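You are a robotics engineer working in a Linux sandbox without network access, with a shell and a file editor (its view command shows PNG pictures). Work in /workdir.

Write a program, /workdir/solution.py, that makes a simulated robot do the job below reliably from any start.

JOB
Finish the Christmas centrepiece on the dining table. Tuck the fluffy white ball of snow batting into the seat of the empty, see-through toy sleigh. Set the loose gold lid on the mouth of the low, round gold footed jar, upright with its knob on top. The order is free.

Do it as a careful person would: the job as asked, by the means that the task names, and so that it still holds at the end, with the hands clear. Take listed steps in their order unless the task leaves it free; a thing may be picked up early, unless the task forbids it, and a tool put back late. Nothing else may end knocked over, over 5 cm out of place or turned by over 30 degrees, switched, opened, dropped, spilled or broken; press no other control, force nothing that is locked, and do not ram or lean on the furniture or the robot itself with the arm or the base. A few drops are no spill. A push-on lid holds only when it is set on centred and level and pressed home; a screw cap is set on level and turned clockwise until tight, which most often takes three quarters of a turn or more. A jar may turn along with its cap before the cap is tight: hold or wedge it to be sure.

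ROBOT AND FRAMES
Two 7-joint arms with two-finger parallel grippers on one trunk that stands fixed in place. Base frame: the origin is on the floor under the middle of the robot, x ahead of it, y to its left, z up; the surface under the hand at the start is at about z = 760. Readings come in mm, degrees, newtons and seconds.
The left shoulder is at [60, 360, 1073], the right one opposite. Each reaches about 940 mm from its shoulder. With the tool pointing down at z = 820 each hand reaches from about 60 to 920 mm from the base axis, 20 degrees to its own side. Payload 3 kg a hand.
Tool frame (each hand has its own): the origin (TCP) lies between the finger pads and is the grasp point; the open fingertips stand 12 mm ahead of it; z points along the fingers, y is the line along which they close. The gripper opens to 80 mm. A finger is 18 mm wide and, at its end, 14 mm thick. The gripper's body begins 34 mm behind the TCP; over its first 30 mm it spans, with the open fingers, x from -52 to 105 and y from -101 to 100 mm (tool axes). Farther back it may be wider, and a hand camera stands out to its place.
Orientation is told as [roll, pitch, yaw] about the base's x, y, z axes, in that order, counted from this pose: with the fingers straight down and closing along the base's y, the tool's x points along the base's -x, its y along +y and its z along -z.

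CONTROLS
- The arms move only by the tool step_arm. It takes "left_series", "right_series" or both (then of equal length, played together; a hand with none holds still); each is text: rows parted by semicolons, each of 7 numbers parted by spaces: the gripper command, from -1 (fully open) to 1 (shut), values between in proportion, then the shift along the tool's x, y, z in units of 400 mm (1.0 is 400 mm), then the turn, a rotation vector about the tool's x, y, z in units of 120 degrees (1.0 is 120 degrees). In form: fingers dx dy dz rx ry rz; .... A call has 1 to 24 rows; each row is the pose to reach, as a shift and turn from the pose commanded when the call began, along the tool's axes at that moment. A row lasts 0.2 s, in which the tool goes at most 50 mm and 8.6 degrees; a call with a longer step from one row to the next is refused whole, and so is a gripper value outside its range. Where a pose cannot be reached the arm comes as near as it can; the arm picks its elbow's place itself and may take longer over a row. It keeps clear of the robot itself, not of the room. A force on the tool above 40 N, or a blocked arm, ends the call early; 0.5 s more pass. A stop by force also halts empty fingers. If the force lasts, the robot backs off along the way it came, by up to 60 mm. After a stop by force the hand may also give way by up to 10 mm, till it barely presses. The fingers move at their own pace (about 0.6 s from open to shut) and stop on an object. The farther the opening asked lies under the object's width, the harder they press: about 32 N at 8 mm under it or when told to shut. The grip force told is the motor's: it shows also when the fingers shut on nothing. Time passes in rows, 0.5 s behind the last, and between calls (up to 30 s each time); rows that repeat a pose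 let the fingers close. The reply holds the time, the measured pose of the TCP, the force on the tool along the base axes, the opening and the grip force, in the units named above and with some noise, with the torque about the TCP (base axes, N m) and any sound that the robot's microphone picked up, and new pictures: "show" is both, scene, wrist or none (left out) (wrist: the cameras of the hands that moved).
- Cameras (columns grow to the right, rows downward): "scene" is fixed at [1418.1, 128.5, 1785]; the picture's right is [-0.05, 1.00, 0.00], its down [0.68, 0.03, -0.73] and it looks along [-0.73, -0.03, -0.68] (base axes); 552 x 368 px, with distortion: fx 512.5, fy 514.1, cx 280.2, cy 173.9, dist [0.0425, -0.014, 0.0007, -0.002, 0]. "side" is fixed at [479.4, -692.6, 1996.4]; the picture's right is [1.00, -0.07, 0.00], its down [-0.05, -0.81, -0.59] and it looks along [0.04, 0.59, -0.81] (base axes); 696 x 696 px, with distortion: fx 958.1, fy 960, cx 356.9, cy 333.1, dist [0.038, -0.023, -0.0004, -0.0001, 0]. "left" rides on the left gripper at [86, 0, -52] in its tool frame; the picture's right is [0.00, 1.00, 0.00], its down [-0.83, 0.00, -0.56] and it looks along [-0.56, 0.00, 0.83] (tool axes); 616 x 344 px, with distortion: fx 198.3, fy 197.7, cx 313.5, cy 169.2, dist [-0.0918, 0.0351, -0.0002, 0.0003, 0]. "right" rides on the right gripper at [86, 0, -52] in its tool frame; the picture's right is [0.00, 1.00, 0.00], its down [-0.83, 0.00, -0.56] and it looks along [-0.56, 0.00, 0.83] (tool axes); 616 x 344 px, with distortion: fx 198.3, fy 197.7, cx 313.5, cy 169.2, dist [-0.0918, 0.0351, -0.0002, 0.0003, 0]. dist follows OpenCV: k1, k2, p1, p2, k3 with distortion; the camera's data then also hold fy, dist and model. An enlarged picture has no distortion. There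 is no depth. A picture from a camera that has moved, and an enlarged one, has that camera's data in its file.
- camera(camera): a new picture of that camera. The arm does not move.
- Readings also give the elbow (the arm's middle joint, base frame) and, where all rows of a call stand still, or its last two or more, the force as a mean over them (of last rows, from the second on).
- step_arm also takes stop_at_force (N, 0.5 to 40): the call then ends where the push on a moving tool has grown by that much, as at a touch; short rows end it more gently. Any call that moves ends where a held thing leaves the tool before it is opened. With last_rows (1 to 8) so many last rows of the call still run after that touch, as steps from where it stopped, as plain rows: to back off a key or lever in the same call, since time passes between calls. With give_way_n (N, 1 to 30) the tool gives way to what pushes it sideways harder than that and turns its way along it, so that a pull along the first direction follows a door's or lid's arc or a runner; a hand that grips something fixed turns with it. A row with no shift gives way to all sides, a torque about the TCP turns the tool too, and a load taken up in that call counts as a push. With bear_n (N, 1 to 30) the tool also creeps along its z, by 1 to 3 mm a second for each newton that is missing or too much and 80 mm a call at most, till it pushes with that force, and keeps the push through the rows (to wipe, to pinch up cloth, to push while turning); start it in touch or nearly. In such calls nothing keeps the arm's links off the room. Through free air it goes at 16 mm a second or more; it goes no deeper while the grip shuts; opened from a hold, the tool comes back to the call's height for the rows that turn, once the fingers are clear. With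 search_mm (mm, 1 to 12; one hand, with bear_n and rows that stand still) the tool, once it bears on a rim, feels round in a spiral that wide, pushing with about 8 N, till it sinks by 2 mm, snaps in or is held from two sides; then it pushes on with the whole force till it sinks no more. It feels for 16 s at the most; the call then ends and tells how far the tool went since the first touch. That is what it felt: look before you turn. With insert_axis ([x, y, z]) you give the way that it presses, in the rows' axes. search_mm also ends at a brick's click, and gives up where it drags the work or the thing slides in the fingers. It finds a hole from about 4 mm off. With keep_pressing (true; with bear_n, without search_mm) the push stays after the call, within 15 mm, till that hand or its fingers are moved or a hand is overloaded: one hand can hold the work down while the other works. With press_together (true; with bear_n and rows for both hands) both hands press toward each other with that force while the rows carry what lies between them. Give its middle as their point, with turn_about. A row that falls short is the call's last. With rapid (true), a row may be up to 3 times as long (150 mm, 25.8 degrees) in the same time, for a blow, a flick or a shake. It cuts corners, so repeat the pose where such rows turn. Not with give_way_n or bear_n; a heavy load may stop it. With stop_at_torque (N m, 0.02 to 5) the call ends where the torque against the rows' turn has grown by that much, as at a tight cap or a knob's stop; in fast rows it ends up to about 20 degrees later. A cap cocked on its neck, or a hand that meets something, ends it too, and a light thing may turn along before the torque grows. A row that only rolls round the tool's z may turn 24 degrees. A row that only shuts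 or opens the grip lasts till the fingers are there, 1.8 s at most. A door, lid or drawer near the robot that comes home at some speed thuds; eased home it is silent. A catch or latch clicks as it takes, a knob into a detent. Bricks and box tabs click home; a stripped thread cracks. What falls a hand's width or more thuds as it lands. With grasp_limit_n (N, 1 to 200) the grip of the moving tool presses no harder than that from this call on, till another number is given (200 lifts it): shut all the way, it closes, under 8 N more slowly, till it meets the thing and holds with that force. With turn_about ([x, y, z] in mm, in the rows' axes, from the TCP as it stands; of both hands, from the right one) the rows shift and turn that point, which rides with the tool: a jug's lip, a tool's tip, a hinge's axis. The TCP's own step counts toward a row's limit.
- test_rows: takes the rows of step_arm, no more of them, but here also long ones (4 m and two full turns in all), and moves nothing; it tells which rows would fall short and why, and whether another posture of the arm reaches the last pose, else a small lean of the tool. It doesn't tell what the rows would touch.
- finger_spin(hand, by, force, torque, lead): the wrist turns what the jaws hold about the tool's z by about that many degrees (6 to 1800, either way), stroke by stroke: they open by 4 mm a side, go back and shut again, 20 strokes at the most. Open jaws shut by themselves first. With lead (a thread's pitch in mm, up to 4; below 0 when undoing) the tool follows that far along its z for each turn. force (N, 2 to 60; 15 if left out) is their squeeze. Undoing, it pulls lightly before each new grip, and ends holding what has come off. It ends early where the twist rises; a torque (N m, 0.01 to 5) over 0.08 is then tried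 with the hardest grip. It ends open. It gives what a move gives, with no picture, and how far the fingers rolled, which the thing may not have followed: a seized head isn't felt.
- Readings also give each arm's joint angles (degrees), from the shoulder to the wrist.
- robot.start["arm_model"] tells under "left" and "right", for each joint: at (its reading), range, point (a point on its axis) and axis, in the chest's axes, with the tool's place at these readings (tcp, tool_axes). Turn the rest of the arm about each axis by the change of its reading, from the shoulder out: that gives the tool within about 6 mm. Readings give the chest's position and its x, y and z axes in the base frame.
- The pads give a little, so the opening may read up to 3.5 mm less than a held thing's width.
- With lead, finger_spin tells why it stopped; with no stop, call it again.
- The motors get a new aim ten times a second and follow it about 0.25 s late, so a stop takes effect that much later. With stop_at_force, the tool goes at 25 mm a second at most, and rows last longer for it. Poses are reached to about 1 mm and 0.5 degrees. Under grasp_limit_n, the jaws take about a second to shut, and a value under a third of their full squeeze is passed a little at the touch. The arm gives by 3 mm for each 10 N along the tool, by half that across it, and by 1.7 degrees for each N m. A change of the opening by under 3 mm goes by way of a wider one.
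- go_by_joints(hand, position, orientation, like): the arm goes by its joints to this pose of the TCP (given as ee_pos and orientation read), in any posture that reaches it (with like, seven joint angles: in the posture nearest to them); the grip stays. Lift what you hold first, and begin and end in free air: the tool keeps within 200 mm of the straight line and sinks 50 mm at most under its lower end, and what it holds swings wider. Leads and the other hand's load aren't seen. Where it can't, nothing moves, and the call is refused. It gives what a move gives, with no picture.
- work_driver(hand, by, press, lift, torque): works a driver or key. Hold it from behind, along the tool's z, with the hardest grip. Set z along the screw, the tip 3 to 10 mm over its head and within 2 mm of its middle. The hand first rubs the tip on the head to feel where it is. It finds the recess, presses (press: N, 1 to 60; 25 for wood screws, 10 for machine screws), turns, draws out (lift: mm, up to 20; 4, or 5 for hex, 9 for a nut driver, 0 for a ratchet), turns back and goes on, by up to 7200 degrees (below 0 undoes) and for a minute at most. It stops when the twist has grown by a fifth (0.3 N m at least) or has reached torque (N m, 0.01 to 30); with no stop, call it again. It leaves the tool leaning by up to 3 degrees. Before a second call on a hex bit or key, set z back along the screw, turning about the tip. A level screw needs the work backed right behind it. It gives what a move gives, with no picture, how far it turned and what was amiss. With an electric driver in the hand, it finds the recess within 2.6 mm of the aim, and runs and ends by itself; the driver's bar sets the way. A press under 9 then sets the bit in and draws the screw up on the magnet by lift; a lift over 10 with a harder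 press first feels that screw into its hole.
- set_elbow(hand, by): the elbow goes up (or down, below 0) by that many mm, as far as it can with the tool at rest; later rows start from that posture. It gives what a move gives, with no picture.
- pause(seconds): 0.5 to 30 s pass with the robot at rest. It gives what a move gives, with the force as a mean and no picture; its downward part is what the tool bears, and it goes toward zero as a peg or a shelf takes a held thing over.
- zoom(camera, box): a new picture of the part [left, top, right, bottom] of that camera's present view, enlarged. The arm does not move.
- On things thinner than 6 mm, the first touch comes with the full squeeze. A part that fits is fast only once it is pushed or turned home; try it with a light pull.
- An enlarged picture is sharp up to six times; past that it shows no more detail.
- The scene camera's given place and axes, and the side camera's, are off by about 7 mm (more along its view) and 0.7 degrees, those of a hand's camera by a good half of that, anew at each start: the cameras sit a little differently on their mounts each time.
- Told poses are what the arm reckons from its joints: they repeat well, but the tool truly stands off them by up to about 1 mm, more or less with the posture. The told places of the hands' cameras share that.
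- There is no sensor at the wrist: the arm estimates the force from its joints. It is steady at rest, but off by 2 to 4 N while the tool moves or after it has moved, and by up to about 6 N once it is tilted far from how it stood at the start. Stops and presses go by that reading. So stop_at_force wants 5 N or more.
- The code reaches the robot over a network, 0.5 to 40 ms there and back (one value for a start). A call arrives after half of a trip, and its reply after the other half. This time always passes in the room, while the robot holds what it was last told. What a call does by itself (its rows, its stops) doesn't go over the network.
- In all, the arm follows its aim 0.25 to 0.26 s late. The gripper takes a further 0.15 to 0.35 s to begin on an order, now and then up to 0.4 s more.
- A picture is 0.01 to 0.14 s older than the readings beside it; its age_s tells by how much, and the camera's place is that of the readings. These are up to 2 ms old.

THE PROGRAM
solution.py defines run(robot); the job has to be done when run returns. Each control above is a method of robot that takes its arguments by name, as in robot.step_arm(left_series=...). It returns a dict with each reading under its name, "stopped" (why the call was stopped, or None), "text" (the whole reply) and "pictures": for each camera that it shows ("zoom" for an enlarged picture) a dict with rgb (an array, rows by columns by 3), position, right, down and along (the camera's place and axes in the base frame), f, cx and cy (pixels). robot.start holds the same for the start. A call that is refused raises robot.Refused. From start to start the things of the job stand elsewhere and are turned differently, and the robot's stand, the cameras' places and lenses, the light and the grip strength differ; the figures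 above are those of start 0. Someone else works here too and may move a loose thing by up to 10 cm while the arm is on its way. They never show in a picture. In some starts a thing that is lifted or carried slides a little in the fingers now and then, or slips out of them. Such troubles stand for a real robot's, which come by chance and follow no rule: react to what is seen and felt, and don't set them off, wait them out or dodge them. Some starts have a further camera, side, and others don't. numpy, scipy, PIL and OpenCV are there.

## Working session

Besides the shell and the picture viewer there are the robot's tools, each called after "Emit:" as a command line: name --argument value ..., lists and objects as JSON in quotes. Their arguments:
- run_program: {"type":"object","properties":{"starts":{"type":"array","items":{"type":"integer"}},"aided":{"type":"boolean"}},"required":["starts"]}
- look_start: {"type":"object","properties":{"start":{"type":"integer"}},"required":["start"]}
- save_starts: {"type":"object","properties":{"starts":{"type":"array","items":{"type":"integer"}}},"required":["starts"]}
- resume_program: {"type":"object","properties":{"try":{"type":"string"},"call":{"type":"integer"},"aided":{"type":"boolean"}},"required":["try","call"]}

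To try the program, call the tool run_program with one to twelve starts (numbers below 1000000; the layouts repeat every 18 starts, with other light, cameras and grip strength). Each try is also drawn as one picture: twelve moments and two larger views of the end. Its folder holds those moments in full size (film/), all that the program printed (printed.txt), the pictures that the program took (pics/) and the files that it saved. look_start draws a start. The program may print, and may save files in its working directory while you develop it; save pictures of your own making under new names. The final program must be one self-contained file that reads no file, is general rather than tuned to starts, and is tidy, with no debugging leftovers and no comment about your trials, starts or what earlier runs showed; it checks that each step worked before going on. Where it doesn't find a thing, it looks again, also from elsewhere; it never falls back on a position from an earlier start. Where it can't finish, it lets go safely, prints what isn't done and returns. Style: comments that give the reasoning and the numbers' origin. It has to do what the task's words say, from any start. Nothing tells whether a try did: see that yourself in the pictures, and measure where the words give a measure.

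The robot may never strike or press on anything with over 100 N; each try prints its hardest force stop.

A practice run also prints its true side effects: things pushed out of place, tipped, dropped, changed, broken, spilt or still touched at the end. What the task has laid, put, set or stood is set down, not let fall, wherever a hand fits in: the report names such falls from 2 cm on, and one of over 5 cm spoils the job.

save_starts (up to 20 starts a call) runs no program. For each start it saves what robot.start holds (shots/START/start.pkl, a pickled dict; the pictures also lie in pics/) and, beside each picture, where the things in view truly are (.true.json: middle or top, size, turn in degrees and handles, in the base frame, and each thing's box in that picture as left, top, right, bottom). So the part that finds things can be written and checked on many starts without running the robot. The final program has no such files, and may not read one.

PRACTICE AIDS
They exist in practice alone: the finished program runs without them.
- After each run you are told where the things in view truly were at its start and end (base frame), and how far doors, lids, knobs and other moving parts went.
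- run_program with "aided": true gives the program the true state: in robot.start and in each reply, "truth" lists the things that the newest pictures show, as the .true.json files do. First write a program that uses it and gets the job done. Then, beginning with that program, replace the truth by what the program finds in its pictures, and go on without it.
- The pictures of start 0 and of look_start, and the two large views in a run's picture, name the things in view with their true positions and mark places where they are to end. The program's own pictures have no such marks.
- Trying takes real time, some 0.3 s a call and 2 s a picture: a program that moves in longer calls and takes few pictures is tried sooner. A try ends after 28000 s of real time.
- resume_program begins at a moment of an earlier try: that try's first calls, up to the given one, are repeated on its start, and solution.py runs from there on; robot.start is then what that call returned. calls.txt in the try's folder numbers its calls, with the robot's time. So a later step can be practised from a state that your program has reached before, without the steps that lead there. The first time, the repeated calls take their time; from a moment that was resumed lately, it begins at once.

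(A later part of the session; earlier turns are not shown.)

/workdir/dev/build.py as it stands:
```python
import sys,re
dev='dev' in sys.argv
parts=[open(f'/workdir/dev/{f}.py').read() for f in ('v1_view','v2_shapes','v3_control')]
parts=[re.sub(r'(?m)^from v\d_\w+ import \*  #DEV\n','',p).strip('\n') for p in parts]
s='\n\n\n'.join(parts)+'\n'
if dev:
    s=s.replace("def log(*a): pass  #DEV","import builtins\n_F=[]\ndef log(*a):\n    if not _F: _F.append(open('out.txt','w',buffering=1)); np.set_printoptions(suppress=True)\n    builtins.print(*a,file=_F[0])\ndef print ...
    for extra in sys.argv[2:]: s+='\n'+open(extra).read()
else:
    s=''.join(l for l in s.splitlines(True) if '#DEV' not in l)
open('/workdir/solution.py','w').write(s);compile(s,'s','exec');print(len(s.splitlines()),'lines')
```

```bash
cd /workdir/dev; cat v3_control.py
```

```text
from v2_shapes import *  #DEV
# --------------------------------------------------------------------------------------
# Hands and cameras
# --------------------------------------------------------------------------------------

OPEN = 80.0
EMPTY = 6.0   # shut fingers read 17 mm or more on the batting, 15 or more on the knob
TOUCH = 6.0   # the lightest push that stands out from the force reading's 4 N of error
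# With the TCP this high the fingers clear the lidded jar (989), and a held lid the deer (929).
TRAVEL_Z = 1030.0
SURVEY_Z = 1100.0


class Setback(Exception):
    """Something did not look or feel as it should; the text says what."""


def tool_axes(pitch, yaw):
    """The tool's axes as columns; below 0, pitch points the fingers away along the yaw."""
    return turned([0, pitch, yaw]) @ np.diag([-1.0, 1.0, -1.0])


def at_height(point, z):
    return np.r_[point[:2], z]


class Hand:
    """One arm with its gripper."""

    def __init__(self, robot, name):
        self.robot, self.name, self.side = robot, name, SIDES[name]
        self.shoulder = np.array([60.0, 360.0 * self.side, 1073.0])
        self.asked_opening = OPEN
        self.picked_at = None  # while it holds a thing: the pose in which it gripped it
        self.read(robot.start)
        self.aim, self.aim_axes = self.tcp, self.axes  # the commanded pose, where rows begin

    def read(self, reply):
        self.tcp = np.array(reply[f"{self.name}_ee_pos"], float)
        self.axes = turned(reply[f"{self.name}_orientation"]) @ tool_axes(0, 0)
        self.opening = reply[f"{self.name}_opening"]

    def bearing(self, point):
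        x, y = point[:2] - self.shoulder[:2]
        return np.degrees(np.arctan2(y, x))

    def reaches(self, position, axes):
        """The wrist, 207 mm behind the TCP, gets 805 mm from the shoulder; 20 are kept spare."""
        return np.linalg.norm(position - 207 * axes[:, 2] - self.shoulder) < 785

    def lean_for(self, position):
        """How far the fingers have to lean outward for the TCP to get there."""
        bearing = self.bearing(position)
        return next((lean for lean in range(36)
                     if self.reaches(position, tool_axes(-lean, bearing))), 36)

    def leaning(self, position, yaw):
        """Tool axes at this yaw, as upright as the arm's reach allows at that position."""
        bearing = self.bearing(position)
        return turned([0, -self.lean_for(position), bearing]) @ tool_axes(0, yaw - bearing)

    def move(self, position=None, axes=None, pace=45.0, rest=1, **options):
        """Go straight to a pose, at most pace mm a row, then stay for rest rows.

        Returns whether a touch, asked for with stop_at_force, ended the move.
        """
        position = self.aim if position is None else np.asarray(position, float)
        axes = self.aim_axes if axes is None else axes
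        shift = (position - self.aim) @ self.aim_axes
        turn = Rotation.from_matrix(self.aim_axes.T @ axes).as_rotvec(degrees=True)
        # Easing in and out makes the middle rows 1.5 times as long as the mean.
        count = 1 + int(1.5 * max(np.linalg.norm(shift) / pace, np.linalg.norm(turn) / 8))
        if count + rest > 24:
            half_turn = Rotation.from_rotvec(turn / 2, degrees=True).as_matrix()
            halfway = (self.aim + position) / 2, self.aim_axes @ half_turn
            return (self.move(*halfway, pace, 0, **options)
                    or self.move(position, axes, pace, rest, **options))

        times = np.minimum(np.arange(1, count + rest + 1) / count, 1)
        rows = [np.r_[1 - self.asked_opening / 40, part * shift / 400, part * turn / 120]
                for part in times ** 2 * (3 - 2 * times)]
        series = "; ".join(" ".join(f"{value:.6f}" for value in row) for row in rows)
        reply = self.robot.step_arm(**{f"{self.name}_series": series}, **options)
        self.read(reply)

        stopped = reply["stopped"]
        twist = Rotation.from_matrix(self.axes @ axes.T)
        short, askew = np.linalg.norm(self.tcp - position), np.degrees(twist.magnitude())
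        log(reply['clock'], self.name, position.round(1), f'{short:.1f} {askew:.1f}', reply[self.name + '_orientation'], reply[self.name + '_wrist_force'], self.opening, (stopped or '')[:90], reply.get('heard', ''))  #DEV
        # The commanded pose is not told. It is normally the one just asked for, and the
        # measured one scatters round it by 0.5 mm; but a stop of either hand resets it. So
        # believe the measurement by a third, or fully if the move was cut short.
        belief = 1.0 if stopped or short > 3 else 1 / 3
        self.aim = position + belief * (self.tcp - position)
        self.aim_axes = Rotation.from_rotvec(belief * twist.as_rotvec()).as_matrix() @ axes
        if stopped and "stop_at_force" not in options:
            raise Setback(stopped)
        if self.picked_at and self.opening < EMPTY:
            raise Setback(f"the {self.name} hand has lost what it held")
        if not stopped and (short > 8 or askew > 5):
            raise Setback(f"the {self.name} hand cannot reach {position.round()}")
        return bool(stopped)

    def rise(self, z=TRAVEL_Z):
        if self.aim[2] < z - 1:
            self.move(at_height(self.aim, z), pace=25)

    def travel(self, position, axes, z=TRAVEL_Z):
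        """Go to a pose by way of height z or above, and come to rest there for a picture."""
        self.rise(z)
        self.move(at_height(position, max(position[2], z)), axes,
                  pace=35 if self.picked_at else 45, rest=2)
        if position[2] < z:
            self.move(position, pace=25, rest=2)

    def look_at(self, point, distance, slant):
        """Aim the camera at the point, slant degrees off the vertical or as reach allows."""
        bearing = self.bearing(point)
        for angle in range(slant, 72, 2):
            # The camera is pitched by 34 degrees; 8 less keep the point off the fingers.
            axes = tool_axes(26 - angle, bearing)
            eye = point + distance * turned([0, -angle, bearing]) @ UP
            position = eye - axes @ [86, 0, -52]
            position[2] = max(position[2], TRAVEL_Z)
            if self.reaches(position, axes):
                break
        self.travel(position, axes)

    def park(self, work_y=0.0):
        """Wait on the hand's own side, clear of the other arm when that works at work_y.

        A gripper is 200 mm wide and the forearm comes in aslant, hence 400 mm between them.
        """
        y = self.side * (400 + max(0.0, self.side * work_y))
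        position = np.array([420.0, y, SURVEY_Z])
        if np.linalg.norm(self.aim - position) > 5:
            self.travel(position, tool_axes(0, 0))

    def set_opening(self, opening, rest=2, **options):
        self.asked_opening = opening
        self.move(rest=rest, **options)

    def grip(self, force, narrowest, widest):
        """Shut the fingers till they stand still, and check the width that they hold."""
        self.set_opening(0, grasp_limit_n=force)
        for _ in range(10):
            last = self.opening
            self.move(rest=3)
            if last - self.opening < 1:
                break
        width = self.opening
        if not narrowest < width < widest:
            self.set_opening(OPEN)
            raise Setback(f"the fingers shut to {width:.0f} mm")
        self.picked_at = self.aim, self.aim_axes

    def release(self, opening=OPEN):
        self.picked_at = None
        self.set_opening(opening)

    def withdraw(self):
        """Put back whatever is still held, and end open and above the things."""
        picked_at, self.picked_at = self.picked_at, None
        if picked_at:
            self.move(rest=20)  # a light grip takes seconds to shut on nothing
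        if picked_at and self.opening > EMPTY:
            position, axes = picked_at
            if np.hypot(*(position - self.aim)[:2]) > 5:
                self.travel(at_height(position, TRAVEL_Z), axes)
            self.move(position, pace=4, stop_at_force=TOUCH)
            self.release()
        self.rise()
        if self.asked_opening < OPEN:
            self.release()


class Cameras:
    """The two hand cameras and the scene camera, which every start has."""

    def __init__(self, robot, hands):
        self.robot, self.hands = robot, hands
        self.mount_errors = {}
        self.start_poses = {name: (hand.tcp, hand.axes) for name, hand in hands.items()}

    def view(self, name, picture):
        return View(name, picture, self.mount_errors.get(name, np.zeros(6)))

    def wide(self, name):
        return self.view(name, self.robot.camera(camera=name)["pictures"][name])

    def zoom(self, name, box):
        return self.view(name, self.robot.zoom(camera=name, box=box)["pictures"]["zoom"])

    def close_up(self, name, point, radius):
        """An enlarged view of what lies within radius mm of the point."""
        if name in self.hands:
            # Carry the point along with the hand back to where the first picture was taken.
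            hand, (tcp, axes) = self.hands[name], self.start_poses[name]
            point = tcp + axes @ hand.axes.T @ (point - hand.tcp)
        first = self.view(name, self.robot.start["pictures"][name])
        middle, half = first.project(point[None])[0], radius * first.pixels_per_mm(point)
        corners = np.clip([middle - half, middle + half], 0, first.size).astype(int)
        if np.ptp(corners, axis=0).min() < 20:
            return self.wide(name)
        return self.zoom(name, corners.ravel().tolist())

    def calibrate_on(self, close_views, other_views):
        """Calibrate the cameras that are not calibrated yet, and correct all these views."""
        if len(self.mount_errors) < 3:
            self.mount_errors = {**calibrate(close_views), **self.mount_errors}
        for view in close_views + other_views:
            view.remount(self.mount_errors.get(view.camera, np.zeros(6)))


# --------------------------------------------------------------------------------------
# The job
# --------------------------------------------------------------------------------------

# Stations of the left hand (the right one mirrors them): x, y, pitch, yaw, and whether an
# enlarged and a wide picture are taken. Three look at the far half of the table over 85
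# degrees of yaw, as the calibration needs; the last looks down at the near half. The second
# round is for what the first has missed.
SURVEYS = (
    ((570, 170, -5, 35, True, False), (580, 130, -3, 0, True, True),
     (580, 230, -10, -50, True, False), (430, 230, 20, -15, False, True)),
    ((620, 40, 10, 25, True, True), (620, 190, 5, -35, True, False),
     (400, 320, 0, -65, True, True), (400, 40, 25, -10, True, True)))
SURVEY_BOX = [150, 60, 466, 236]  # the middle of a hand's picture, above its fingers

# If the lid catches on the rim it is measured and tried once more, then tried by its play
# of 2.5 mm to each side.
NUDGES = ((0, 0), (0, 0), (2.5, 0), (-2.5, 0), (0, 2.5), (0, -2.5))
BATTING_GRIP = 16.0    # gripped this far over its middle, the fingers stay over the rails
BATTING_CARRY_Z = 965.0  # its underside then passes 20 mm over the sleigh's back
ATTEMPTS = 6


class Job:
    """What is known of the table, and the two steps with their checks."""

    def __init__(self, robot):
        self.robot = robot
        self.hands = {name: Hand(robot, name) for name in SIDES}
        self.cameras = Cameras(robot, self.hands)
        self.worker, self.watcher = self.hands.values()
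        self.places = {}  # by name: pose of a shape, middle of the batting

    # ----- finding things -----

    def survey(self, stations):
        """Look over the table with both hands, for all things whose place is not known."""
        close, wide = [], []
        self.watcher.park(self.worker.aim[1])
        for hand in (self.worker, self.watcher):
            for x, y, pitch, yaw, enlarged, whole in stations:
                hand.travel([x, hand.side * y, SURVEY_Z], tool_axes(pitch, hand.side * yaw))
                if enlarged:
                    close.append(self.cameras.zoom(hand.name, SURVEY_BOX))
                if whole:
                    wide.append(self.cameras.wide(hand.name))
            hand.park()
        shared = np.mean([view.aim() for view in close], axis=0)
        close.append(self.cameras.close_up("scene", shared, 200))
        wide.append(self.cameras.wide("scene"))
        self.cameras.calibrate_on(close, wide)

        views = close + wide
        for shape in (JAR, SLEIGH, LID):
            if shape.name not in self.places:
                fits = [search(shape, views)]
                if shape is LID and "jar" in self.places:
                    fits.append(fit_lid_on_jar(views, self.places["jar"]))
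                log('survey', shape.name, [(p.round(1).tolist(), round(float(s), 2)) for p, s in fits])  #DEV
                pose, score = max(fits, key=lambda result: result[1])
                if score > SHAPE_SEEN:
                    self.places[shape.name] = pose
        if "batting" not in self.places:
            middle, score = search_batting(views)
            log('survey batting', middle.round(1), round(score, 2))  #DEV
            if score > BATTING_SEEN:
                self.places["batting"] = middle

    def locate(self, name):
        """Where the thing was last seen; if it has been lost, look for it."""
        for stations in SURVEYS:
            if name not in self.places:
                self.survey(stations)
        if name not in self.places:
            raise Setback(f"the {name} is not to be seen from any of the stations")
        return self.places[name]

    def expect(self, name, is_there):
        if not is_there:
            self.places.pop(name, None)
            raise Setback(f"the {name} is no longer where it was seen")

    def refit(self, shape, views):
        """Update the pose of a thing that should stand about where it was last seen."""
        pose, score = fit(shape, views, self.places[shape.name], reach=16)
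        log('refit', shape.name, pose.round(1), round(score, 2))  #DEV
        self.expect(shape.name, score > SHAPE_SEEN)
        self.places[shape.name] = pose
        return pose

    def measure(self, shape):
        """Measure a thing with the hand that will serve it, so that its errors cancel."""
        middle = self.places[shape.name][:3] + shape.middle * UP
        self.worker.look_at(middle, distance=280, slant=32)
        return self.refit(shape, [self.cameras.close_up(self.worker.name, middle, 115)])

    # ----- sharing the space -----

    def assign_hands(self, place):
        """The hand whose shoulder is nearer works at this place; the other makes room."""
        self.worker, self.watcher = sorted(
            self.hands.values(), key=lambda hand: np.linalg.norm(hand.shoulder - place[:3]))
        self.watcher.park(place[1])

    def crowding(self, position, yaw, shapes):
        """By how many mm, in all, the open gripper would come nearer than 15 mm to these."""
        # Corners and lowest height over the TCP of the gripper's body, and of its fingers.
        parts = (((-52, -101), (105, 101), 34), ((-9, -54), (9, 54), -12))
        total = 0.0
        for shape in shapes:
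            pose = self.places.get(shape.name)
            for x, radius, height in shape.bulk if pose is not None else ():
                top = pose[:3] + x * heading(pose[5]) + height * UP - position
                local = (top @ tool_axes(0, yaw))[:2]
                for low, high, underside in parts:
                    beside = np.linalg.norm(local - np.clip(local, low, high)) - radius
                    total += max(0.0, 15 - max(beside, underside - top[2]))
        return total

    def grip_yaw(self, position, wanted, shapes, footprint=None):
        """A yaw near the wanted one that leaves room and grips the footprint where narrow."""
        def cost(yaw):
            width = 0 if footprint is None else np.ptp(footprint @ heading(yaw + 90)[:2])
            return 3 * self.crowding(position, yaw, shapes) + width + abs(yaw - wanted) / 20

        return min(wanted + np.arange(-90, 91, 5), key=cost)

    def watch(self, point):
        """Have the free hand look on from the side, its TCP some 260 mm off the other's."""
        self.watcher.look_at(point, distance=430, slant=56)

    def check_unmoved(self, shape):
        """With the load above it, see from the side that a thing has stayed where it was."""
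        known = self.places[shape.name]
        middle = known[:3] + shape.middle * UP
        self.watch(middle + 30 * UP)
        pose, score = fit(shape, [self.cameras.close_up(self.watcher.name, middle, 125)], known)
        log('unmoved', shape.name, (pose - known).round(1), round(score, 2))  #DEV
        self.expect(shape.name, score > SHAPE_SEEN and np.abs(pose - known).max() < 7)

    def inspect(self, point):
        """Close-ups of a finished step from two sides."""
        self.worker.look_at(point, distance=300, slant=36)
        self.watch(point)
        return [self.cameras.close_up(name, point, 120) for name in SIDES]

    # ----- the lid -----

    def set_lid(self):
        jar, lid = self.locate("jar"), self.locate("lid")
        self.assign_hands(jar)
        if lid[2] < RUNNER_Z + 50:  # else it lies on the jar and hides the rim
            jar = self.measure(JAR)
        hand = self.worker
        above = at_height(jar, TRAVEL_Z)
        # The lid has to stay level, so it is gripped with the lean that is needed later.
        lean = max(hand.lean_for(above), hand.lean_for(at_height(lid, TRAVEL_Z)))
        self.pick_lid(lean, hand.bearing(jar))
        hand.travel(above, tool_axes(-lean, hand.bearing(jar)))
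        self.check_unmoved(JAR)
        self.seat_lid(jar)
        hand.release()
        hand.rise()
        if not self.lid_is_on():
            raise Setback("the lid does not sit level in the jar's mouth")

    def pick_lid(self, lean, wanted_yaw):
        def knob(pose, over=0.0):
            return pose[:3] + attitude(pose) @ UP * (KNOB_HEIGHT + over)

        hand, lid = self.worker, self.places["lid"]
        yaw = self.grip_yaw(knob(lid), wanted_yaw, (JAR, SLEIGH))
        self.watcher.park(lid[1])
        # Look from 55 mm up, the fingertips 15 mm over the knob, and again round the knob.
        hand.travel(knob(lid, 55), attitude(lid) @ tool_axes(-lean, yaw))
        lid = self.refit(LID, [self.cameras.close_up(hand.name, knob(lid, -30), 95)])
        hand.move(knob(lid, 45), pace=10)
        self.expect("lid", not hand.move(knob(lid), pace=6, stop_at_force=2 * TOUCH))
        lid = self.refit(LID, [self.cameras.wide(hand.name)])
        hand.move(knob(lid), pace=5)
        del self.places["lid"]
        hand.grip(200, KNOB_WIDTH - 5, KNOB_WIDTH + 4)
        hand.rise()
        if hand.opening < KNOB_WIDTH - 5:
            raise Setback("the lid has slid to the tip of its knob")

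    def see_held_lid(self):
        """The hand's own camera tells where it hangs, the watcher's how high and how level."""
        hand = self.worker
        views = [self.cameras.wide(hand.name),
                 self.cameras.close_up(self.watcher.name, hand.tcp - 50 * UP, 100)]
        lid, score = fit_held_lid(views, hand.tcp, hand.axes)
        log('held', lid.round(1), (lid[:3] - hand.tcp).round(1), round(score, 2))  #DEV
        if score < SHAPE_SEEN:
            raise Setback("the lid does not hang in the fingers as it was gripped")
        return lid

    def hover_lid(self, foot):
        """Bring the lid's foot level to this point, however it has slid; returns its height."""
        hand, lid = self.worker, self.see_held_lid()
        for _ in range(4):
            # A tilt under 2 degrees is within what the fit can tell, and does no harm.
            is_level = np.hypot(*lid[3:5]) < 2
            if is_level and np.hypot(*(foot - lid[:3])[:2]) < 1 and abs(foot[2] - lid[2]) < 3:
                break
            righting = np.eye(3) if is_level else attitude(lid).T
            hand.move(foot + righting @ (hand.aim - lid[:3]), righting @ hand.aim_axes,
                      pace=12, rest=2)
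            lid = self.see_held_lid()
        return lid[2]

    def seat_lid(self, jar):
        """Lower the lid till the jar bears it, with its plug in the mouth."""
        hand, seated_z = self.worker, jar[2] + SEATED_HEIGHT
        for nudge in NUDGES:
            foot_z = self.hover_lid(jar[:3] + [*nudge, MOUTH_HEIGHT + 8])
            hover, hang = hand.aim, hand.tcp[2] - foot_z
            # The footed jar tips easily, and a stop comes 0.25 s late: go at 5 mm a second.
            hand.move(hover - (foot_z - seated_z + 3) * UP, pace=1.7, stop_at_force=TOUCH)
            felt, seen = hand.tcp[2] - hang, self.see_held_lid()[2]
            log('depth', round(felt - seated_z, 1), round(seen - seated_z, 1))  #DEV
            # With one side of its plug caught on the rim, it stays 6.5 mm too high.
            if max(felt, seen) < seated_z + 3.5:
                return
            hand.move(hover, pace=8, rest=2)
        raise Setback("the lid keeps catching on the jar's rim")

    def lid_is_on(self):
        jar = self.locate("jar")
        seated = jar[:3] + SEATED_HEIGHT * UP
        lid, score = fit_lid_on_jar(self.inspect(seated + 30 * UP), jar)
        log('lid on', (lid[:3] - seated).round(1), lid[3:5].round(1), round(score, 2))  #DEV
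        self.places["lid"] = lid
        self.expect("lid", score > SHAPE_SEEN)
        # Cocked on the rim, it would stand 6.5 mm too high and tilt by 6 degrees.
        return (np.hypot(*(lid[:2] - seated[:2])) < 7 and abs(lid[2] - seated[2]) < 4
                and np.hypot(*lid[3:5]) < 4)

    # ----- the batting -----

    def tuck_batting(self):
        sleigh = self.locate("sleigh")
        self.locate("batting")
        self.assign_hands(sleigh)
        sleigh = self.measure(SLEIGH)
        hand = self.worker
        # The fingers open across the seat, and the hand's camera stands over the low front.
        yaw = sleigh[5] % 360 - 180
        self.pick_batting(sleigh, yaw)
        above = at_height(sleigh, BATTING_CARRY_Z)
        hand.travel(above, hand.leaning(above, yaw), BATTING_CARRY_Z)
        self.check_unmoved(SLEIGH)

        tucked = sleigh[:3] + (SEAT_HEIGHT + BATTING_MIDDLE + BATTING_GRIP) * UP
        hand.move(tucked + 65 * UP, pace=15)
        hand.move(tucked, pace=8, stop_at_force=TOUCH)
        if hand.tcp[2] > tucked[2] + 20:
            raise Setback("the batting meets something above the seat")
        # Between the side walls the fingers have room to open to 44 mm; to open fully they
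        # first rise over the rails, or they would wedge and lift the sleigh.
        hand.release(44)
        hand.move(at_height(tucked, max(hand.aim[2], tucked[2] + 8)), pace=5)
        hand.release()
        hand.rise(BATTING_CARRY_Z)
        if not self.batting_is_in():
            raise Setback("the batting does not lie in the sleigh's seat")

    def pick_batting(self, sleigh, seat_yaw):
        hand, middle = self.worker, self.places["batting"]
        self.watcher.park(middle[1])
        hand.look_at(middle, distance=330, slant=0)
        footprint = batting_footprint(self.cameras.close_up(hand.name, middle, 110), middle)
        self.expect("batting", footprint is not None)
        middle = at_height(footprint.mean(0), middle[2])
        grip = middle + BATTING_GRIP * UP
        if np.hypot(*(middle - sleigh[:3])[:2]) < 45:
            # It has fallen into the sleigh: take it along the seat, over the rails.
            yaw, grip[2] = seat_yaw, max(grip[2], sleigh[2] + 83)
        else:
            yaw = self.grip_yaw(grip, seat_yaw, (JAR, SLEIGH, LID), footprint)

        above = at_height(grip, BATTING_CARRY_Z)
        hand.travel(grip + 60 * UP, hand.leaning(above, yaw))
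        seen, score = fit_batting([self.cameras.wide(hand.name)], middle, 24)
        log('batting near', middle.round(1), (seen - middle).round(1), round(score, 2), yaw)  #DEV
        self.expect("batting", score > BATTING_SEEN and np.linalg.norm(seen - middle) < 12)
        self.expect("batting", not hand.move(grip, pace=10, stop_at_force=2 * TOUCH))
        del self.places["batting"]
        # It is so soft that 5 N press it to a third of its width.
        hand.grip(5, EMPTY, 65)

    def batting_is_in(self):
        sleigh = self.locate("sleigh")
        seated = (SEAT_HEIGHT + BATTING_MIDDLE) * UP
        views = self.inspect(sleigh[:3] + seated)
        sleigh = self.refit(SLEIGH, views)
        middle, score = fit_batting(views, sleigh[:3] + seated, 40, (0, 1, 2))
        self.places["batting"] = middle
        self.expect("batting", score > BATTING_SEEN)
        # Lying on a side wall instead, it would be over 20 mm aside or higher.
        off = (middle - sleigh[:3] - seated) @ attitude(sleigh)
        log('batting in', off.round(1), round(score, 2))  #DEV
        return bool(np.all(np.abs(off) < [22, 15, 16]))

    # ----- seeing it through -----

    def attempt(self, action):
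        """Run an action; after a setback say why, and return False."""
        try:
            action()
        except (Setback, self.robot.Refused) as setback:
            print(f"Setback: {setback}")
            return False
        return True

    def withdraw(self):
        """Free and park both hands, the watcher first as it may stand in the other's way."""
        picked_at = self.worker.picked_at
        self.watcher.park((picked_at[0] if picked_at else self.worker.aim)[1])
        self.worker.withdraw()
        self.worker.park()

    def see_through(self, step):
        for _ in range(ATTEMPTS):
            if self.attempt(step):
                return True
            any(self.attempt(self.withdraw) for _ in range(3))
        return False


def run(robot):
    job = Job(robot)
    # The lid goes first: where it stands it may be in the way of the gripper's body, which
    # comes lower for the batting.
    if not job.see_through(job.set_lid):
        print("Not done: the lid is not set on the jar.")
    if not job.see_through(job.tuck_batting):
        print("Not done: the batting is not tucked into the sleigh.")
    job.attempt(job.withdraw)
```

```bash
cd /workdir/dev; python build.py dev; cat sum.sh; cat stats.py; cat ed.py; ls /workdir/runs | tail -5
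```

```text
1108 lines
#!/bin/bash
# compact digest of the logs of one batch
for d in /workdir/runs/$1*; do echo "== $(basename $d)"; grep -v "^[0-9.]* \(left\|right\) \|^{'left\|^batting \[" $d/out.txt | sed 's/  */ /g; s/, 0.0, 0.0, 0.0//g; s/ 0\. 0\. 0\. \]/]/g; s/\[ /[/g' | cut -c1-110 | tr '\n' ';'; echo; done
import glob,re,sys,collections,numpy as np
S=collections.defaultdict(list)
num=lambda s:[float(x) for x in re.findall(r'-?\d+\.?\d*(?:e-?\d+)?',s)]
for pat in sys.argv[1:]:
  for d in sorted(glob.glob(f'/workdir/runs/{pat}*/out.txt')):
    n=d.split('/')[-2];add=lambda k,v:S[k].append((v,n))
    for l in open(d):
        v=num(l)
        if l.startswith('survey'):
            k=l.split()[1];add('survey '+k,v[3] if k=='batting' else max(v[6::7]))
        elif l.startswith('refit'): add(' '.join(l.split()[:2]),v[-1])
        elif l.startswith('unmoved'): k=' '.join(l.split()[:2]);add(k,v[-1]);add(k+' off',max(map(abs,v[:6])))
        elif l.startswith('held'): add('held',v[-1]);add('hang',-v[-2]);add('held tilt',round(np.hypot(v[3],v[4]),1))
        elif l.startswith('depth'): add('felt',v[0]);add('seen',v[1])
        elif l.startswith('lid on'): add('lid on',v[-1]);add('lid on xy',round(np.hypot(*v[:2]),1));add('lid on z',v[2]);add('lid on tilt',round(np.hypot(*v[3:5]),1))
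        elif l.startswith('footprint'): add('fp contrast',v[0]);add('fp area',v[1])
        elif l.startswith('batting near'): add('near',v[-2]);add('near off',round(np.hypot(v[3],v[4]),1));add('yaw',v[-1])
        elif l.startswith('batting in'): add('in',v[-1]);add('in x',v[0]);add('in y',v[1]);add('in z',v[2])
        elif l.startswith("{'left"):
            for k,x in zip(('cal l','cal r','cal s'),re.findall(r"': (?:np.int64\()?(\d+)",l)): add(k,int(x))
        elif re.match(r'[\d.]+ (left|right)',l):
            if 'stopped' not in l: add('short',v[4]);add('askew',v[5]);add('force',round(np.linalg.norm(v[9:12]),1))
            elif 'as much as' not in l and 'changed by' not in l: print(n,l[:150].strip())
for k,a in S.items():
    a.sort();print(f'{k:18s} n={len(a):3d} low',[float(x[0]) for x in a[:3]],a[0][1],'med',a[len(a)//2][0],'high',[float(x[0]) for x in a[-3:]],a[-1][1])
def edit(f,*pairs):
    s=open('/workdir/dev/'+f).read()
    for a,b in zip(pairs[::2],pairs[1::2]):
        if isinstance(a,tuple):
            i=s.index(a[0]);j=s.index(a[1],i);s=s[:i]+b+s[j:]
        else:
            assert s.count(a)==1,(s.count(a),a);s=s.replace(a,b)
    open('/workdir/dev/'+f,'w').write(s)
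009_start2
009_start3
009_start6
009_start8
009_start9
```

Emit:
run_program --starts '[22,23,25,28,29,33,34,35,36,49,46,47]'

```text
start 22: the program ran to its end; ended at 211 s after 119 calls; force stops 0; side effects: none; picture: runs/010_start22/film.png
truly, at the start (base frame, mm): tuft of snow batting middle [431.0, -150.0, 789.0]; left sleigh seat top [758.0, -48.0, 795.0], turned -115.0 degrees; jar lid middle [329.0, 110.0, 813.0], turned -15.0 degrees; footed jar middle [740.0, 152.0, 829.0], turned -90.0 degrees; domed urn lid middle [876.0, -320.0, 1281.0], turned -90.0 degrees; tall brass urn middle [875.0, -320.0, 993.0], turned -90.0 degrees; hammered ball ornament middle [616.0, -97.0, 798.0], turned -120.0 degrees; toy sleigh middle [757.0, -49.0, 831.0], turned -115.0 degrees
truly, at the end (base frame, mm): tuft of snow batting middle [761.0, -48.0, 824.0]; left sleigh seat top [758.0, -48.0, 795.0], turned -115.0 degrees; jar lid middle [740.0, 152.0, 935.0], turned -9.0 degrees; footed jar middle [740.0, 152.0, 829.0], turned -90.0 degrees; hammered ball ornament middle [637.0, -463.0, 798.0], turned -49.0 degrees; deer figurine middle [727.0, 311.0, 846.0], turned -127.0 degrees
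truly, parts that move: lantern door turns from 0 (shut) to 120 (open) degrees: 0 at the start, 0 to 0 on the way, 0 at the end
Setback: stopped in row 9 (left hand): the held thing left the tool; the commanded pose is now the measured one

start 23: the program ran to its end; ended at 152 s after 80 calls; force stops 0; side effects: none; picture: runs/010_start23/film.png
truly, at the start (base frame, mm): tuft of snow batting middle [431.0, -150.0, 789.0]; left sleigh seat top [758.0, -48.0, 795.0], turned -115.0 degrees; jar lid middle [383.0, 122.0, 813.0], turned 62.0 degrees; footed jar middle [740.0, 152.0, 829.0], turned -90.0 degrees; domed urn lid middle [876.0, -320.0, 1281.0], turned -90.0 degrees; hammered ball ornament middle [616.0, -97.0, 798.0], turned -120.0 degrees; tall brass urn middle [875.0, -320.0, 993.0], turned -90.0 degrees
truly, at the end (base frame, mm): tuft of snow batting middle [762.0, -48.0, 824.0]; left sleigh seat top [758.0, -48.0, 795.0], turned -115.0 degrees; jar lid middle [739.0, 151.0, 935.0], turned 62.0 degrees; footed jar middle [740.0, 152.0, 829.0], turned -90.0 degrees; hammered ball ornament middle [637.0, -463.0, 798.0], turned -49.0 degrees; glitter bauble middle [396.0, 813.0, 1035.0], turned -11.0 degrees; deer figurine middle [727.0, 311.0, 846.0], turned -127.0 degrees
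truly, parts that move: lantern door turns from 0 (shut) to 120 (open) degrees: 0 at the start, 0 to 0 on the way, 0 at the end

start 25: the program ran to its end; ended at 195 s after 111 calls; force stops 0; side effects: none; picture: runs/010_start25/film.png
truly, at the start (base frame, mm): tuft of snow batting middle [381.0, -250.0, 789.0]; left sleigh seat top [708.0, -148.0, 795.0], turned -115.0 degrees; jar lid middle [400.0, -40.0, 813.0], turned -92.0 degrees; footed jar middle [690.0, 52.0, 829.0], turned -90.0 degrees; hammered ball ornament middle [566.0, -197.0, 798.0], turned -120.0 degrees; domed urn lid middle [826.0, -420.0, 1281.0], turned -90.0 degrees; tall brass urn middle [825.0, -420.0, 993.0], turned -90.0 degrees; deer figurine middle [677.0, 211.0, 846.0], turned -127.0 degrees; toy sleigh middle [707.0, -149.0, 831.0], turned -115.0 degrees; hammered ball ornament middle [587.0, -563.0, 798.0], turned -49.0 degrees; table runner middle [696.0, -413.0, 761.0], its own corners [[523.0, 505.0, 761.0], [522.0, -1327.0, 761.0], [867.0, -1329.0, 761.0], [867.0, 502.0, 761.0]], 100% lying open
truly, at the end (base frame, mm): tuft of snow batting middle [707.0, -146.0, 824.0]; left sleigh seat top [708.0, -148.0, 795.0], turned -115.0 degrees; jar lid middle [690.0, 51.0, 935.0], turned -92.0 degrees; footed jar middle [690.0, 52.0, 829.0], turned -90.0 degrees; glitter bauble middle [346.0, 713.0, 1035.0], turned -11.0 degrees; hammered ball ornament middle [587.0, -563.0, 798.0], turned -49.0 degrees; hammered ball ornament middle [566.0, -197.0, 798.0], turned -120.0 degrees; tall brass urn middle [825.0, -420.0, 993.0], turned -90.0 degrees; domed urn lid middle [826.0, -420.0, 1281.0], turned -90.0 degrees; table runner middle [696.0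, -413.0, 761.0], its own corners [[523.0, 505.0, 761.0], [522.0, -1327.0, 761.0], [867.0, -1329.0, 761.0], [867.0, 502.0, 761.0]], 100% lying open; deer figurine middle [677.0, 211.0, 846.0], turned -127.0 degrees
truly, parts that move: lantern door turns from 0 (shut) to 120 (open) degrees: 0 at the start, 0 to 0 on the way, 0 at the end
Setback: the lid is no longer where it was seen

start 28: the program ran to its end; ended at 152 s after 84 calls; force stops 0; side effects: none; picture: runs/010_start28/film.png
truly, at the start (base frame, mm): tuft of snow batting middle [431.0, -200.0, 789.0]; left sleigh seat top [758.0, -98.0, 795.0], turned -115.0 degrees; jar lid middle [439.0, -21.0, 813.0], turned 3.0 degrees; footed jar middle [740.0, 102.0, 829.0], turned -90.0 degrees; domed urn lid middle [876.0, -370.0, 1281.0], turned -90.0 degrees; tall brass urn middle [875.0, -370.0, 993.0], turned -90.0 degrees; hammered ball ornament middle [616.0, -147.0, 798.0], turned -120.0 degrees; deer figurine middle [727.0, 261.0, 846.0], turned -127.0 degrees; toy sleigh middle [757.0, -99.0, 831.0], turned -115.0 degrees
truly, at the end (base frame, mm): tuft of snow batting middle [757.0, -98.0, 824.0]; left sleigh seat top [758.0, -98.0, 795.0], turned -115.0 degrees; jar lid middle [740.0, 103.0, 935.0], turned 5.0 degrees; footed jar middle [740.0, 102.0, 829.0], turned -90.0 degrees; hammered ball ornament middle [637.0, -513.0, 798.0], turned -49.0 degrees; hammered ball ornament middle [616.0, -147.0, 798.0], turned -120.0 degrees
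truly, parts that move: lantern door turns from 0 (shut) to 120 (open) degrees: 0 at the start, 0 to 0 on the way, 0 at the end

start 29: the program ran to its end; ended at 151 s after 81 calls; force stops 0; side effects: none; picture: runs/010_start29/film.png
truly, at the start (base frame, mm): tuft of snow batting middle [431.0, -200.0, 789.0]; left sleigh seat top [758.0, -98.0, 795.0], turned -115.0 degrees; jar lid middle [435.0, -17.0, 813.0], turned -8.0 degrees; footed jar middle [740.0, 102.0, 829.0], turned -90.0 degrees; deer figurine middle [727.0, 261.0, 846.0], turned -127.0 degrees; domed urn lid middle [876.0, -370.0, 1281.0], turned -90.0 degrees; hammered ball ornament middle [616.0, -147.0, 798.0], turned -120.0 degrees; tall brass urn middle [875.0, -370.0, 993.0], turned -90.0 degrees; toy sleigh middle [757.0, -99.0, 831.0], turned -115.0 degrees
truly, at the end (base frame, mm): tuft of snow batting middle [758.0, -97.0, 824.0]; left sleigh seat top [758.0, -98.0, 795.0], turned -115.0 degrees; jar lid middle [740.0, 102.0, 935.0], turned -8.0 degrees; footed jar middle [740.0, 102.0, 829.0], turned -90.0 degrees; glitter bauble middle [396.0, 763.0, 1035.0], turned -11.0 degrees; hammered ball ornament middle [637.0, -513.0, 798.0], turned -49.0 degrees; hammered ball ornament middle [616.0, -147.0, 798.0], turned -120.0 degrees
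truly, parts that move: lantern door turns from 0 (shut) to 120 (open) degrees: 0 at the start, 0 to 0 on the way, 0 at the end

start 33: the program ran to its end; ended at 216 s after 122 calls; force stops 0; side effects: none; picture: runs/010_start33/film.png
truly, at the start (base frame, mm): tuft of snow batting middle [381.0, -200.0, 789.0]; left sleigh seat top [708.0, -98.0, 795.0], turned -115.0 degrees; jar lid middle [356.0, -62.0, 813.0], turned 154.0 degrees; footed jar middle [690.0, 102.0, 829.0], turned -90.0 degrees; hammered ball ornament middle [566.0, -147.0, 798.0], turned -120.0 degrees; domed urn lid middle [826.0, -370.0, 1281.0], turned -90.0 degrees; tall brass urn middle [826.0, -370.0, 993.0], turned -90.0 degrees; deer figurine middle [677.0, 261.0, 846.0], turned -127.0 degrees; toy sleigh middle [707.0, -99.0, 831.0], turned -115.0 degrees; hammered ball ornament middle [587.0, -513.0, 798.0], turned -49.0 degrees; table runner middle [696.0, -363.0, 761.0], its own corners [[522.0, 555.0, 761.0], [522.0, -1276.0, 761.0], [867.0, -1279.0, 761.0], [867.0, 552.0, 761.0]], 100% lying open
truly, at the end (base frame, mm): tuft of snow batting middle [708.0, -96.0, 824.0]; left sleigh seat top [708.0, -98.0, 795.0], turned -115.0 degrees; jar lid middle [690.0, 102.0, 935.0], turned 151.0 degrees; footed jar middle [690.0, 102.0, 828.0], turned -90.0 degrees; hammered ball ornament middle [587.0, -513.0, 798.0], turned -49.0 degrees; hammered ball ornament middle [566.0, -147.0, 798.0], turned -120.0 degrees; deer figurine middle [677.0, 261.0, 846.0], turned -127.0 degrees; tall brass urn middle [826.0, -370.0, 993.0], turned -90.0 degrees; domed urn lid middle [826.0, -370.0, 1281.0], turned -90.0 degrees; table runner middle [696.0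, -363.0, 761.0], its own corners [[522.0, 555.0, 761.0], [522.0, -1276.0, 761.0], [867.0, -1279.0, 761.0], [867.0, 552.0, 761.0]], 100% lying open
truly, parts that move: lantern door turns from 0 (shut) to 120 (open) degrees: 0 at the start, 0 to 0 on the way, 0 at the end
Setback: stopped in row 10 (left hand): the held thing left the tool; the commanded pose is now the measured one

start 34: the program ran to its end; ended at 194 s after 110 calls; force stops 0; side effects: none; picture: runs/010_start34/film.png
truly, at the start (base frame, mm): tuft of snow batting middle [431.0, -150.0, 789.0]; left sleigh seat top [758.0, -48.0, 795.0], turned -115.0 degrees; jar lid middle [350.0, 143.0, 813.0], turned -45.0 degrees; footed jar middle [740.0, 152.0, 829.0], turned -90.0 degrees; hammered ball ornament middle [616.0, -97.0, 798.0], turned -120.0 degrees; toy sleigh middle [757.0, -49.0, 831.0], turned -115.0 degrees; deer figurine middle [727.0, 311.0, 846.0], turned -127.0 degrees
truly, at the end (base frame, mm): tuft of snow batting middle [759.0, -49.0, 824.0]; left sleigh seat top [757.0, -48.0, 795.0], turned -115.0 degrees; jar lid middle [740.0, 151.0, 935.0], turned -44.0 degrees; footed jar middle [740.0, 152.0, 829.0], turned -90.0 degrees; hammered ball ornament middle [637.0, -463.0, 798.0], turned -49.0 degrees; glitter bauble middle [396.0, 813.0, 1035.0], turned -11.0 degrees; deer figurine middle [727.0, 311.0, 846.0], turned -127.0 degrees
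truly, parts that move: lantern door turns from 0 (shut) to 120 (open) degrees: 0 at the start, 0 to 0 on the way, 0 at the end
Setback: the lid is no longer where it was seen

start 35: the program ran to its end; ended at 145 s after 80 calls; force stops 0; side effects: none; picture: runs/010_start35/film.png
truly, at the start (base frame, mm): tuft of snow batting middle [381.0, -200.0, 789.0]; left sleigh seat top [708.0, -98.0, 795.0], turned -115.0 degrees; jar lid middle [382.0, 97.0, 813.0], turned 170.0 degrees; footed jar middle [690.0, 102.0, 829.0], turned -90.0 degrees; domed urn lid middle [826.0, -370.0, 1281.0], turned -90.0 degrees; tall brass urn middle [825.0, -370.0, 993.0], turned -90.0 degrees; hammered ball ornament middle [566.0, -147.0, 798.0], turned -120.0 degrees; toy sleigh middle [707.0, -99.0, 831.0], turned -115.0 degrees; table runner middle [696.0, -363.0, 761.0], its own corners [[523.0, 555.0, 761.0], [522.0, -1277.0, 761.0], [867.0, -1279.0, 761.0], [868.0, 552.0, 761.0]], 100% lying open; deer figurine middle [677.0, 261.0, 846.0], turned -127.0 degrees
truly, at the end (base frame, mm): tuft of snow batting middle [708.0, -98.0, 824.0]; jar lid middle [690.0, 102.0, 935.0], turned 170.0 degrees; footed jar middle [690.0, 102.0, 829.0], turned -90.0 degrees; hammered ball ornament middle [587.0, -513.0, 798.0], turned -49.0 degrees; hammered ball ornament middle [566.0, -147.0, 798.0], turned -120.0 degrees; deer figurine middle [677.0, 261.0, 846.0], turned -127.0 degrees; tall brass urn middle [825.0, -370.0, 993.0], turned -90.0 degrees; domed urn lid middle [826.0, -370.0, 1281.0], turned -90.0 degrees; table runner middle [696.0, -363.0, 761.0], its own corners [[523.0, 555.0, 761.0], [522.0, -1277.0, 761.0], [867.0, -1279.0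, 761.0], [868.0, 552.0, 761.0]], 100% lying open
truly, parts that move: lantern door turns from 0 (shut) to 120 (open) degrees: 0 at the start, 0 to 0 on the way, 0 at the end

start 36: the program ran to its end; ended at 320 s after 188 calls; force stops 0; side effects: none; picture: runs/010_start36/film.png
truly, at the start (base frame, mm): tuft of snow batting middle [431.0, -150.0, 789.0]; left sleigh seat top [758.0, -48.0, 795.0], turned -115.0 degrees; jar lid middle [302.0, 151.0, 813.0], turned -87.0 degrees; footed jar middle [740.0, 152.0, 829.0], turned -90.0 degrees; hammered ball ornament middle [616.0, -97.0, 798.0], turned -120.0 degrees; domed urn lid middle [876.0, -320.0, 1281.0], turned -90.0 degrees; tall brass urn middle [876.0, -320.0, 993.0], turned -90.0 degrees; toy sleigh middle [757.0, -49.0, 831.0], turned -115.0 degrees; table runner middle [746.0, -313.0, 761.0], its own corners [[572.0, 605.0, 761.0], [572.0, -1226.0, 761.0], [917.0, -1229.0, 761.0], [917.0, 602.0, 761.0]], 100% lying open; hammered ball ornament middle [637.0, -463.0, 798.0], turned -49.0 degrees; deer figurine middle [727.0, 311.0, 846.0], turned -127.0 degrees
truly, at the end (base frame, mm): tuft of snow batting middle [757.0, -47.0, 824.0]; left sleigh seat top [758.0, -48.0, 795.0], turned -115.0 degrees; jar lid middle [740.0, 153.0, 935.0], turned -84.0 degrees; footed jar middle [740.0, 152.0, 829.0], turned -90.0 degrees; hammered ball ornament middle [637.0, -463.0, 798.0], turned -49.0 degrees; glitter bauble middle [396.0, 813.0, 1035.0], turned -11.0 degrees; deer figurine middle [727.0, 311.0, 846.0], turned -127.0 degrees
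truly, parts that move: lantern door turns from 0 (shut) to 120 (open) degrees: 0 at the start, 0 to 0 on the way, 0 at the end
Setback: the lid is no longer where it was seen
Setback: stopped in row 10 (left hand): the held thing left the tool; the commanded pose is now the measured one
Setback: stopped in row 9 (left hand): the held thing left the tool; the commanded pose is now the measured one

start 49: the program ran to its end; ended at 149 s after 80 calls; force stops 0; side effects: none; picture: runs/010_start49/film.png
truly, at the start (base frame, mm): tuft of snow batting middle [431.0, -200.0, 789.0]; left sleigh seat top [758.0, -98.0, 795.0], turned -115.0 degrees; jar lid middle [313.0, 153.0, 813.0], turned 7.0 degrees; footed jar middle [740.0, 102.0, 829.0], turned -90.0 degrees; hammered ball ornament middle [616.0, -147.0, 798.0], turned -120.0 degrees; deer figurine middle [727.0, 261.0, 846.0], turned -127.0 degrees; domed urn lid middle [876.0, -370.0, 1281.0], turned -90.0 degrees
truly, at the end (base frame, mm): tuft of snow batting middle [759.0, -98.0, 824.0]; left sleigh seat top [758.0, -98.0, 795.0], turned -115.0 degrees; jar lid middle [741.0, 102.0, 935.0], turned 7.0 degrees; footed jar middle [740.0, 102.0, 829.0], turned -90.0 degrees; glitter bauble middle [396.0, 763.0, 1035.0], turned -11.0 degrees; hammered ball ornament middle [637.0, -513.0, 798.0], turned -49.0 degrees; hammered ball ornament middle [616.0, -147.0, 798.0], turned -120.0 degrees
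truly, parts that move: lantern door turns from 0 (shut) to 120 (open) degrees: 0 at the start, 0 to 0 on the way, 0 at the end

start 46: the program ran to its end; ended at 150 s after 81 calls; force stops 0; side effects: none; picture: runs/010_start46/film.png
truly, at the start (base frame, mm): tuft of snow batting middle [431.0, -200.0, 789.0]; left sleigh seat top [758.0, -98.0, 795.0], turned -115.0 degrees; jar lid middle [439.0, -21.0, 813.0], turned 3.0 degrees; footed jar middle [740.0, 102.0, 829.0], turned -90.0 degrees; domed urn lid middle [876.0, -370.0, 1281.0], turned -90.0 degrees; hammered ball ornament middle [616.0, -147.0, 798.0], turned -120.0 degrees; deer figurine middle [727.0, 261.0, 846.0], turned -127.0 degrees; tall brass urn middle [875.0, -370.0, 993.0], turned -90.0 degrees; toy sleigh middle [757.0, -99.0, 831.0], turned -115.0 degrees
truly, at the end (base frame, mm): tuft of snow batting middle [758.0, -98.0, 824.0]; left sleigh seat top [758.0, -98.0, 795.0], turned -115.0 degrees; jar lid middle [740.0, 102.0, 935.0], turned 4.0 degrees; footed jar middle [740.0, 102.0, 829.0], turned -90.0 degrees; glitter bauble middle [396.0, 763.0, 1035.0], turned -11.0 degrees; hammered ball ornament middle [637.0, -513.0, 798.0], turned -49.0 degrees; hammered ball ornament middle [616.0, -147.0, 798.0], turned -120.0 degrees
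truly, parts that move: lantern door turns from 0 (shut) to 120 (open) degrees: 0 at the start, 0 to 0 on the way, 0 at the end

start 47: the program ran to its end; ended at 256 s after 149 calls; force stops 0; side effects: none; picture: runs/010_start47/film.png
truly, at the start (base frame, mm): tuft of snow batting middle [431.0, -200.0, 789.0]; left sleigh seat top [758.0, -98.0, 795.0], turned -115.0 degrees; jar lid middle [435.0, -17.0, 813.0], turned -8.0 degrees; footed jar middle [740.0, 102.0, 829.0], turned -90.0 degrees; deer figurine middle [727.0, 261.0, 846.0], turned -127.0 degrees; hammered ball ornament middle [616.0, -147.0, 798.0], turned -120.0 degrees
truly, at the end (base frame, mm): tuft of snow batting middle [758.0, -98.0, 824.0]; jar lid middle [741.0, 102.0, 935.0], turned -12.0 degrees; footed jar middle [740.0, 102.0, 829.0], turned -90.0 degrees; glitter bauble middle [396.0, 763.0, 1035.0], turned -11.0 degrees; hammered ball ornament middle [637.0, -513.0, 798.0], turned -49.0 degrees; hammered ball ornament middle [616.0, -147.0, 798.0], turned -120.0 degrees
truly, parts that move: lantern door turns from 0 (shut) to 120 (open) degrees: 0 at the start, 0 to 0 on the way, 0 at the end
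Setback: the lid is no longer where it was seen
Setback: stopped in row 10 (left hand): the held thing left the tool; the commanded pose is now the measured one
```

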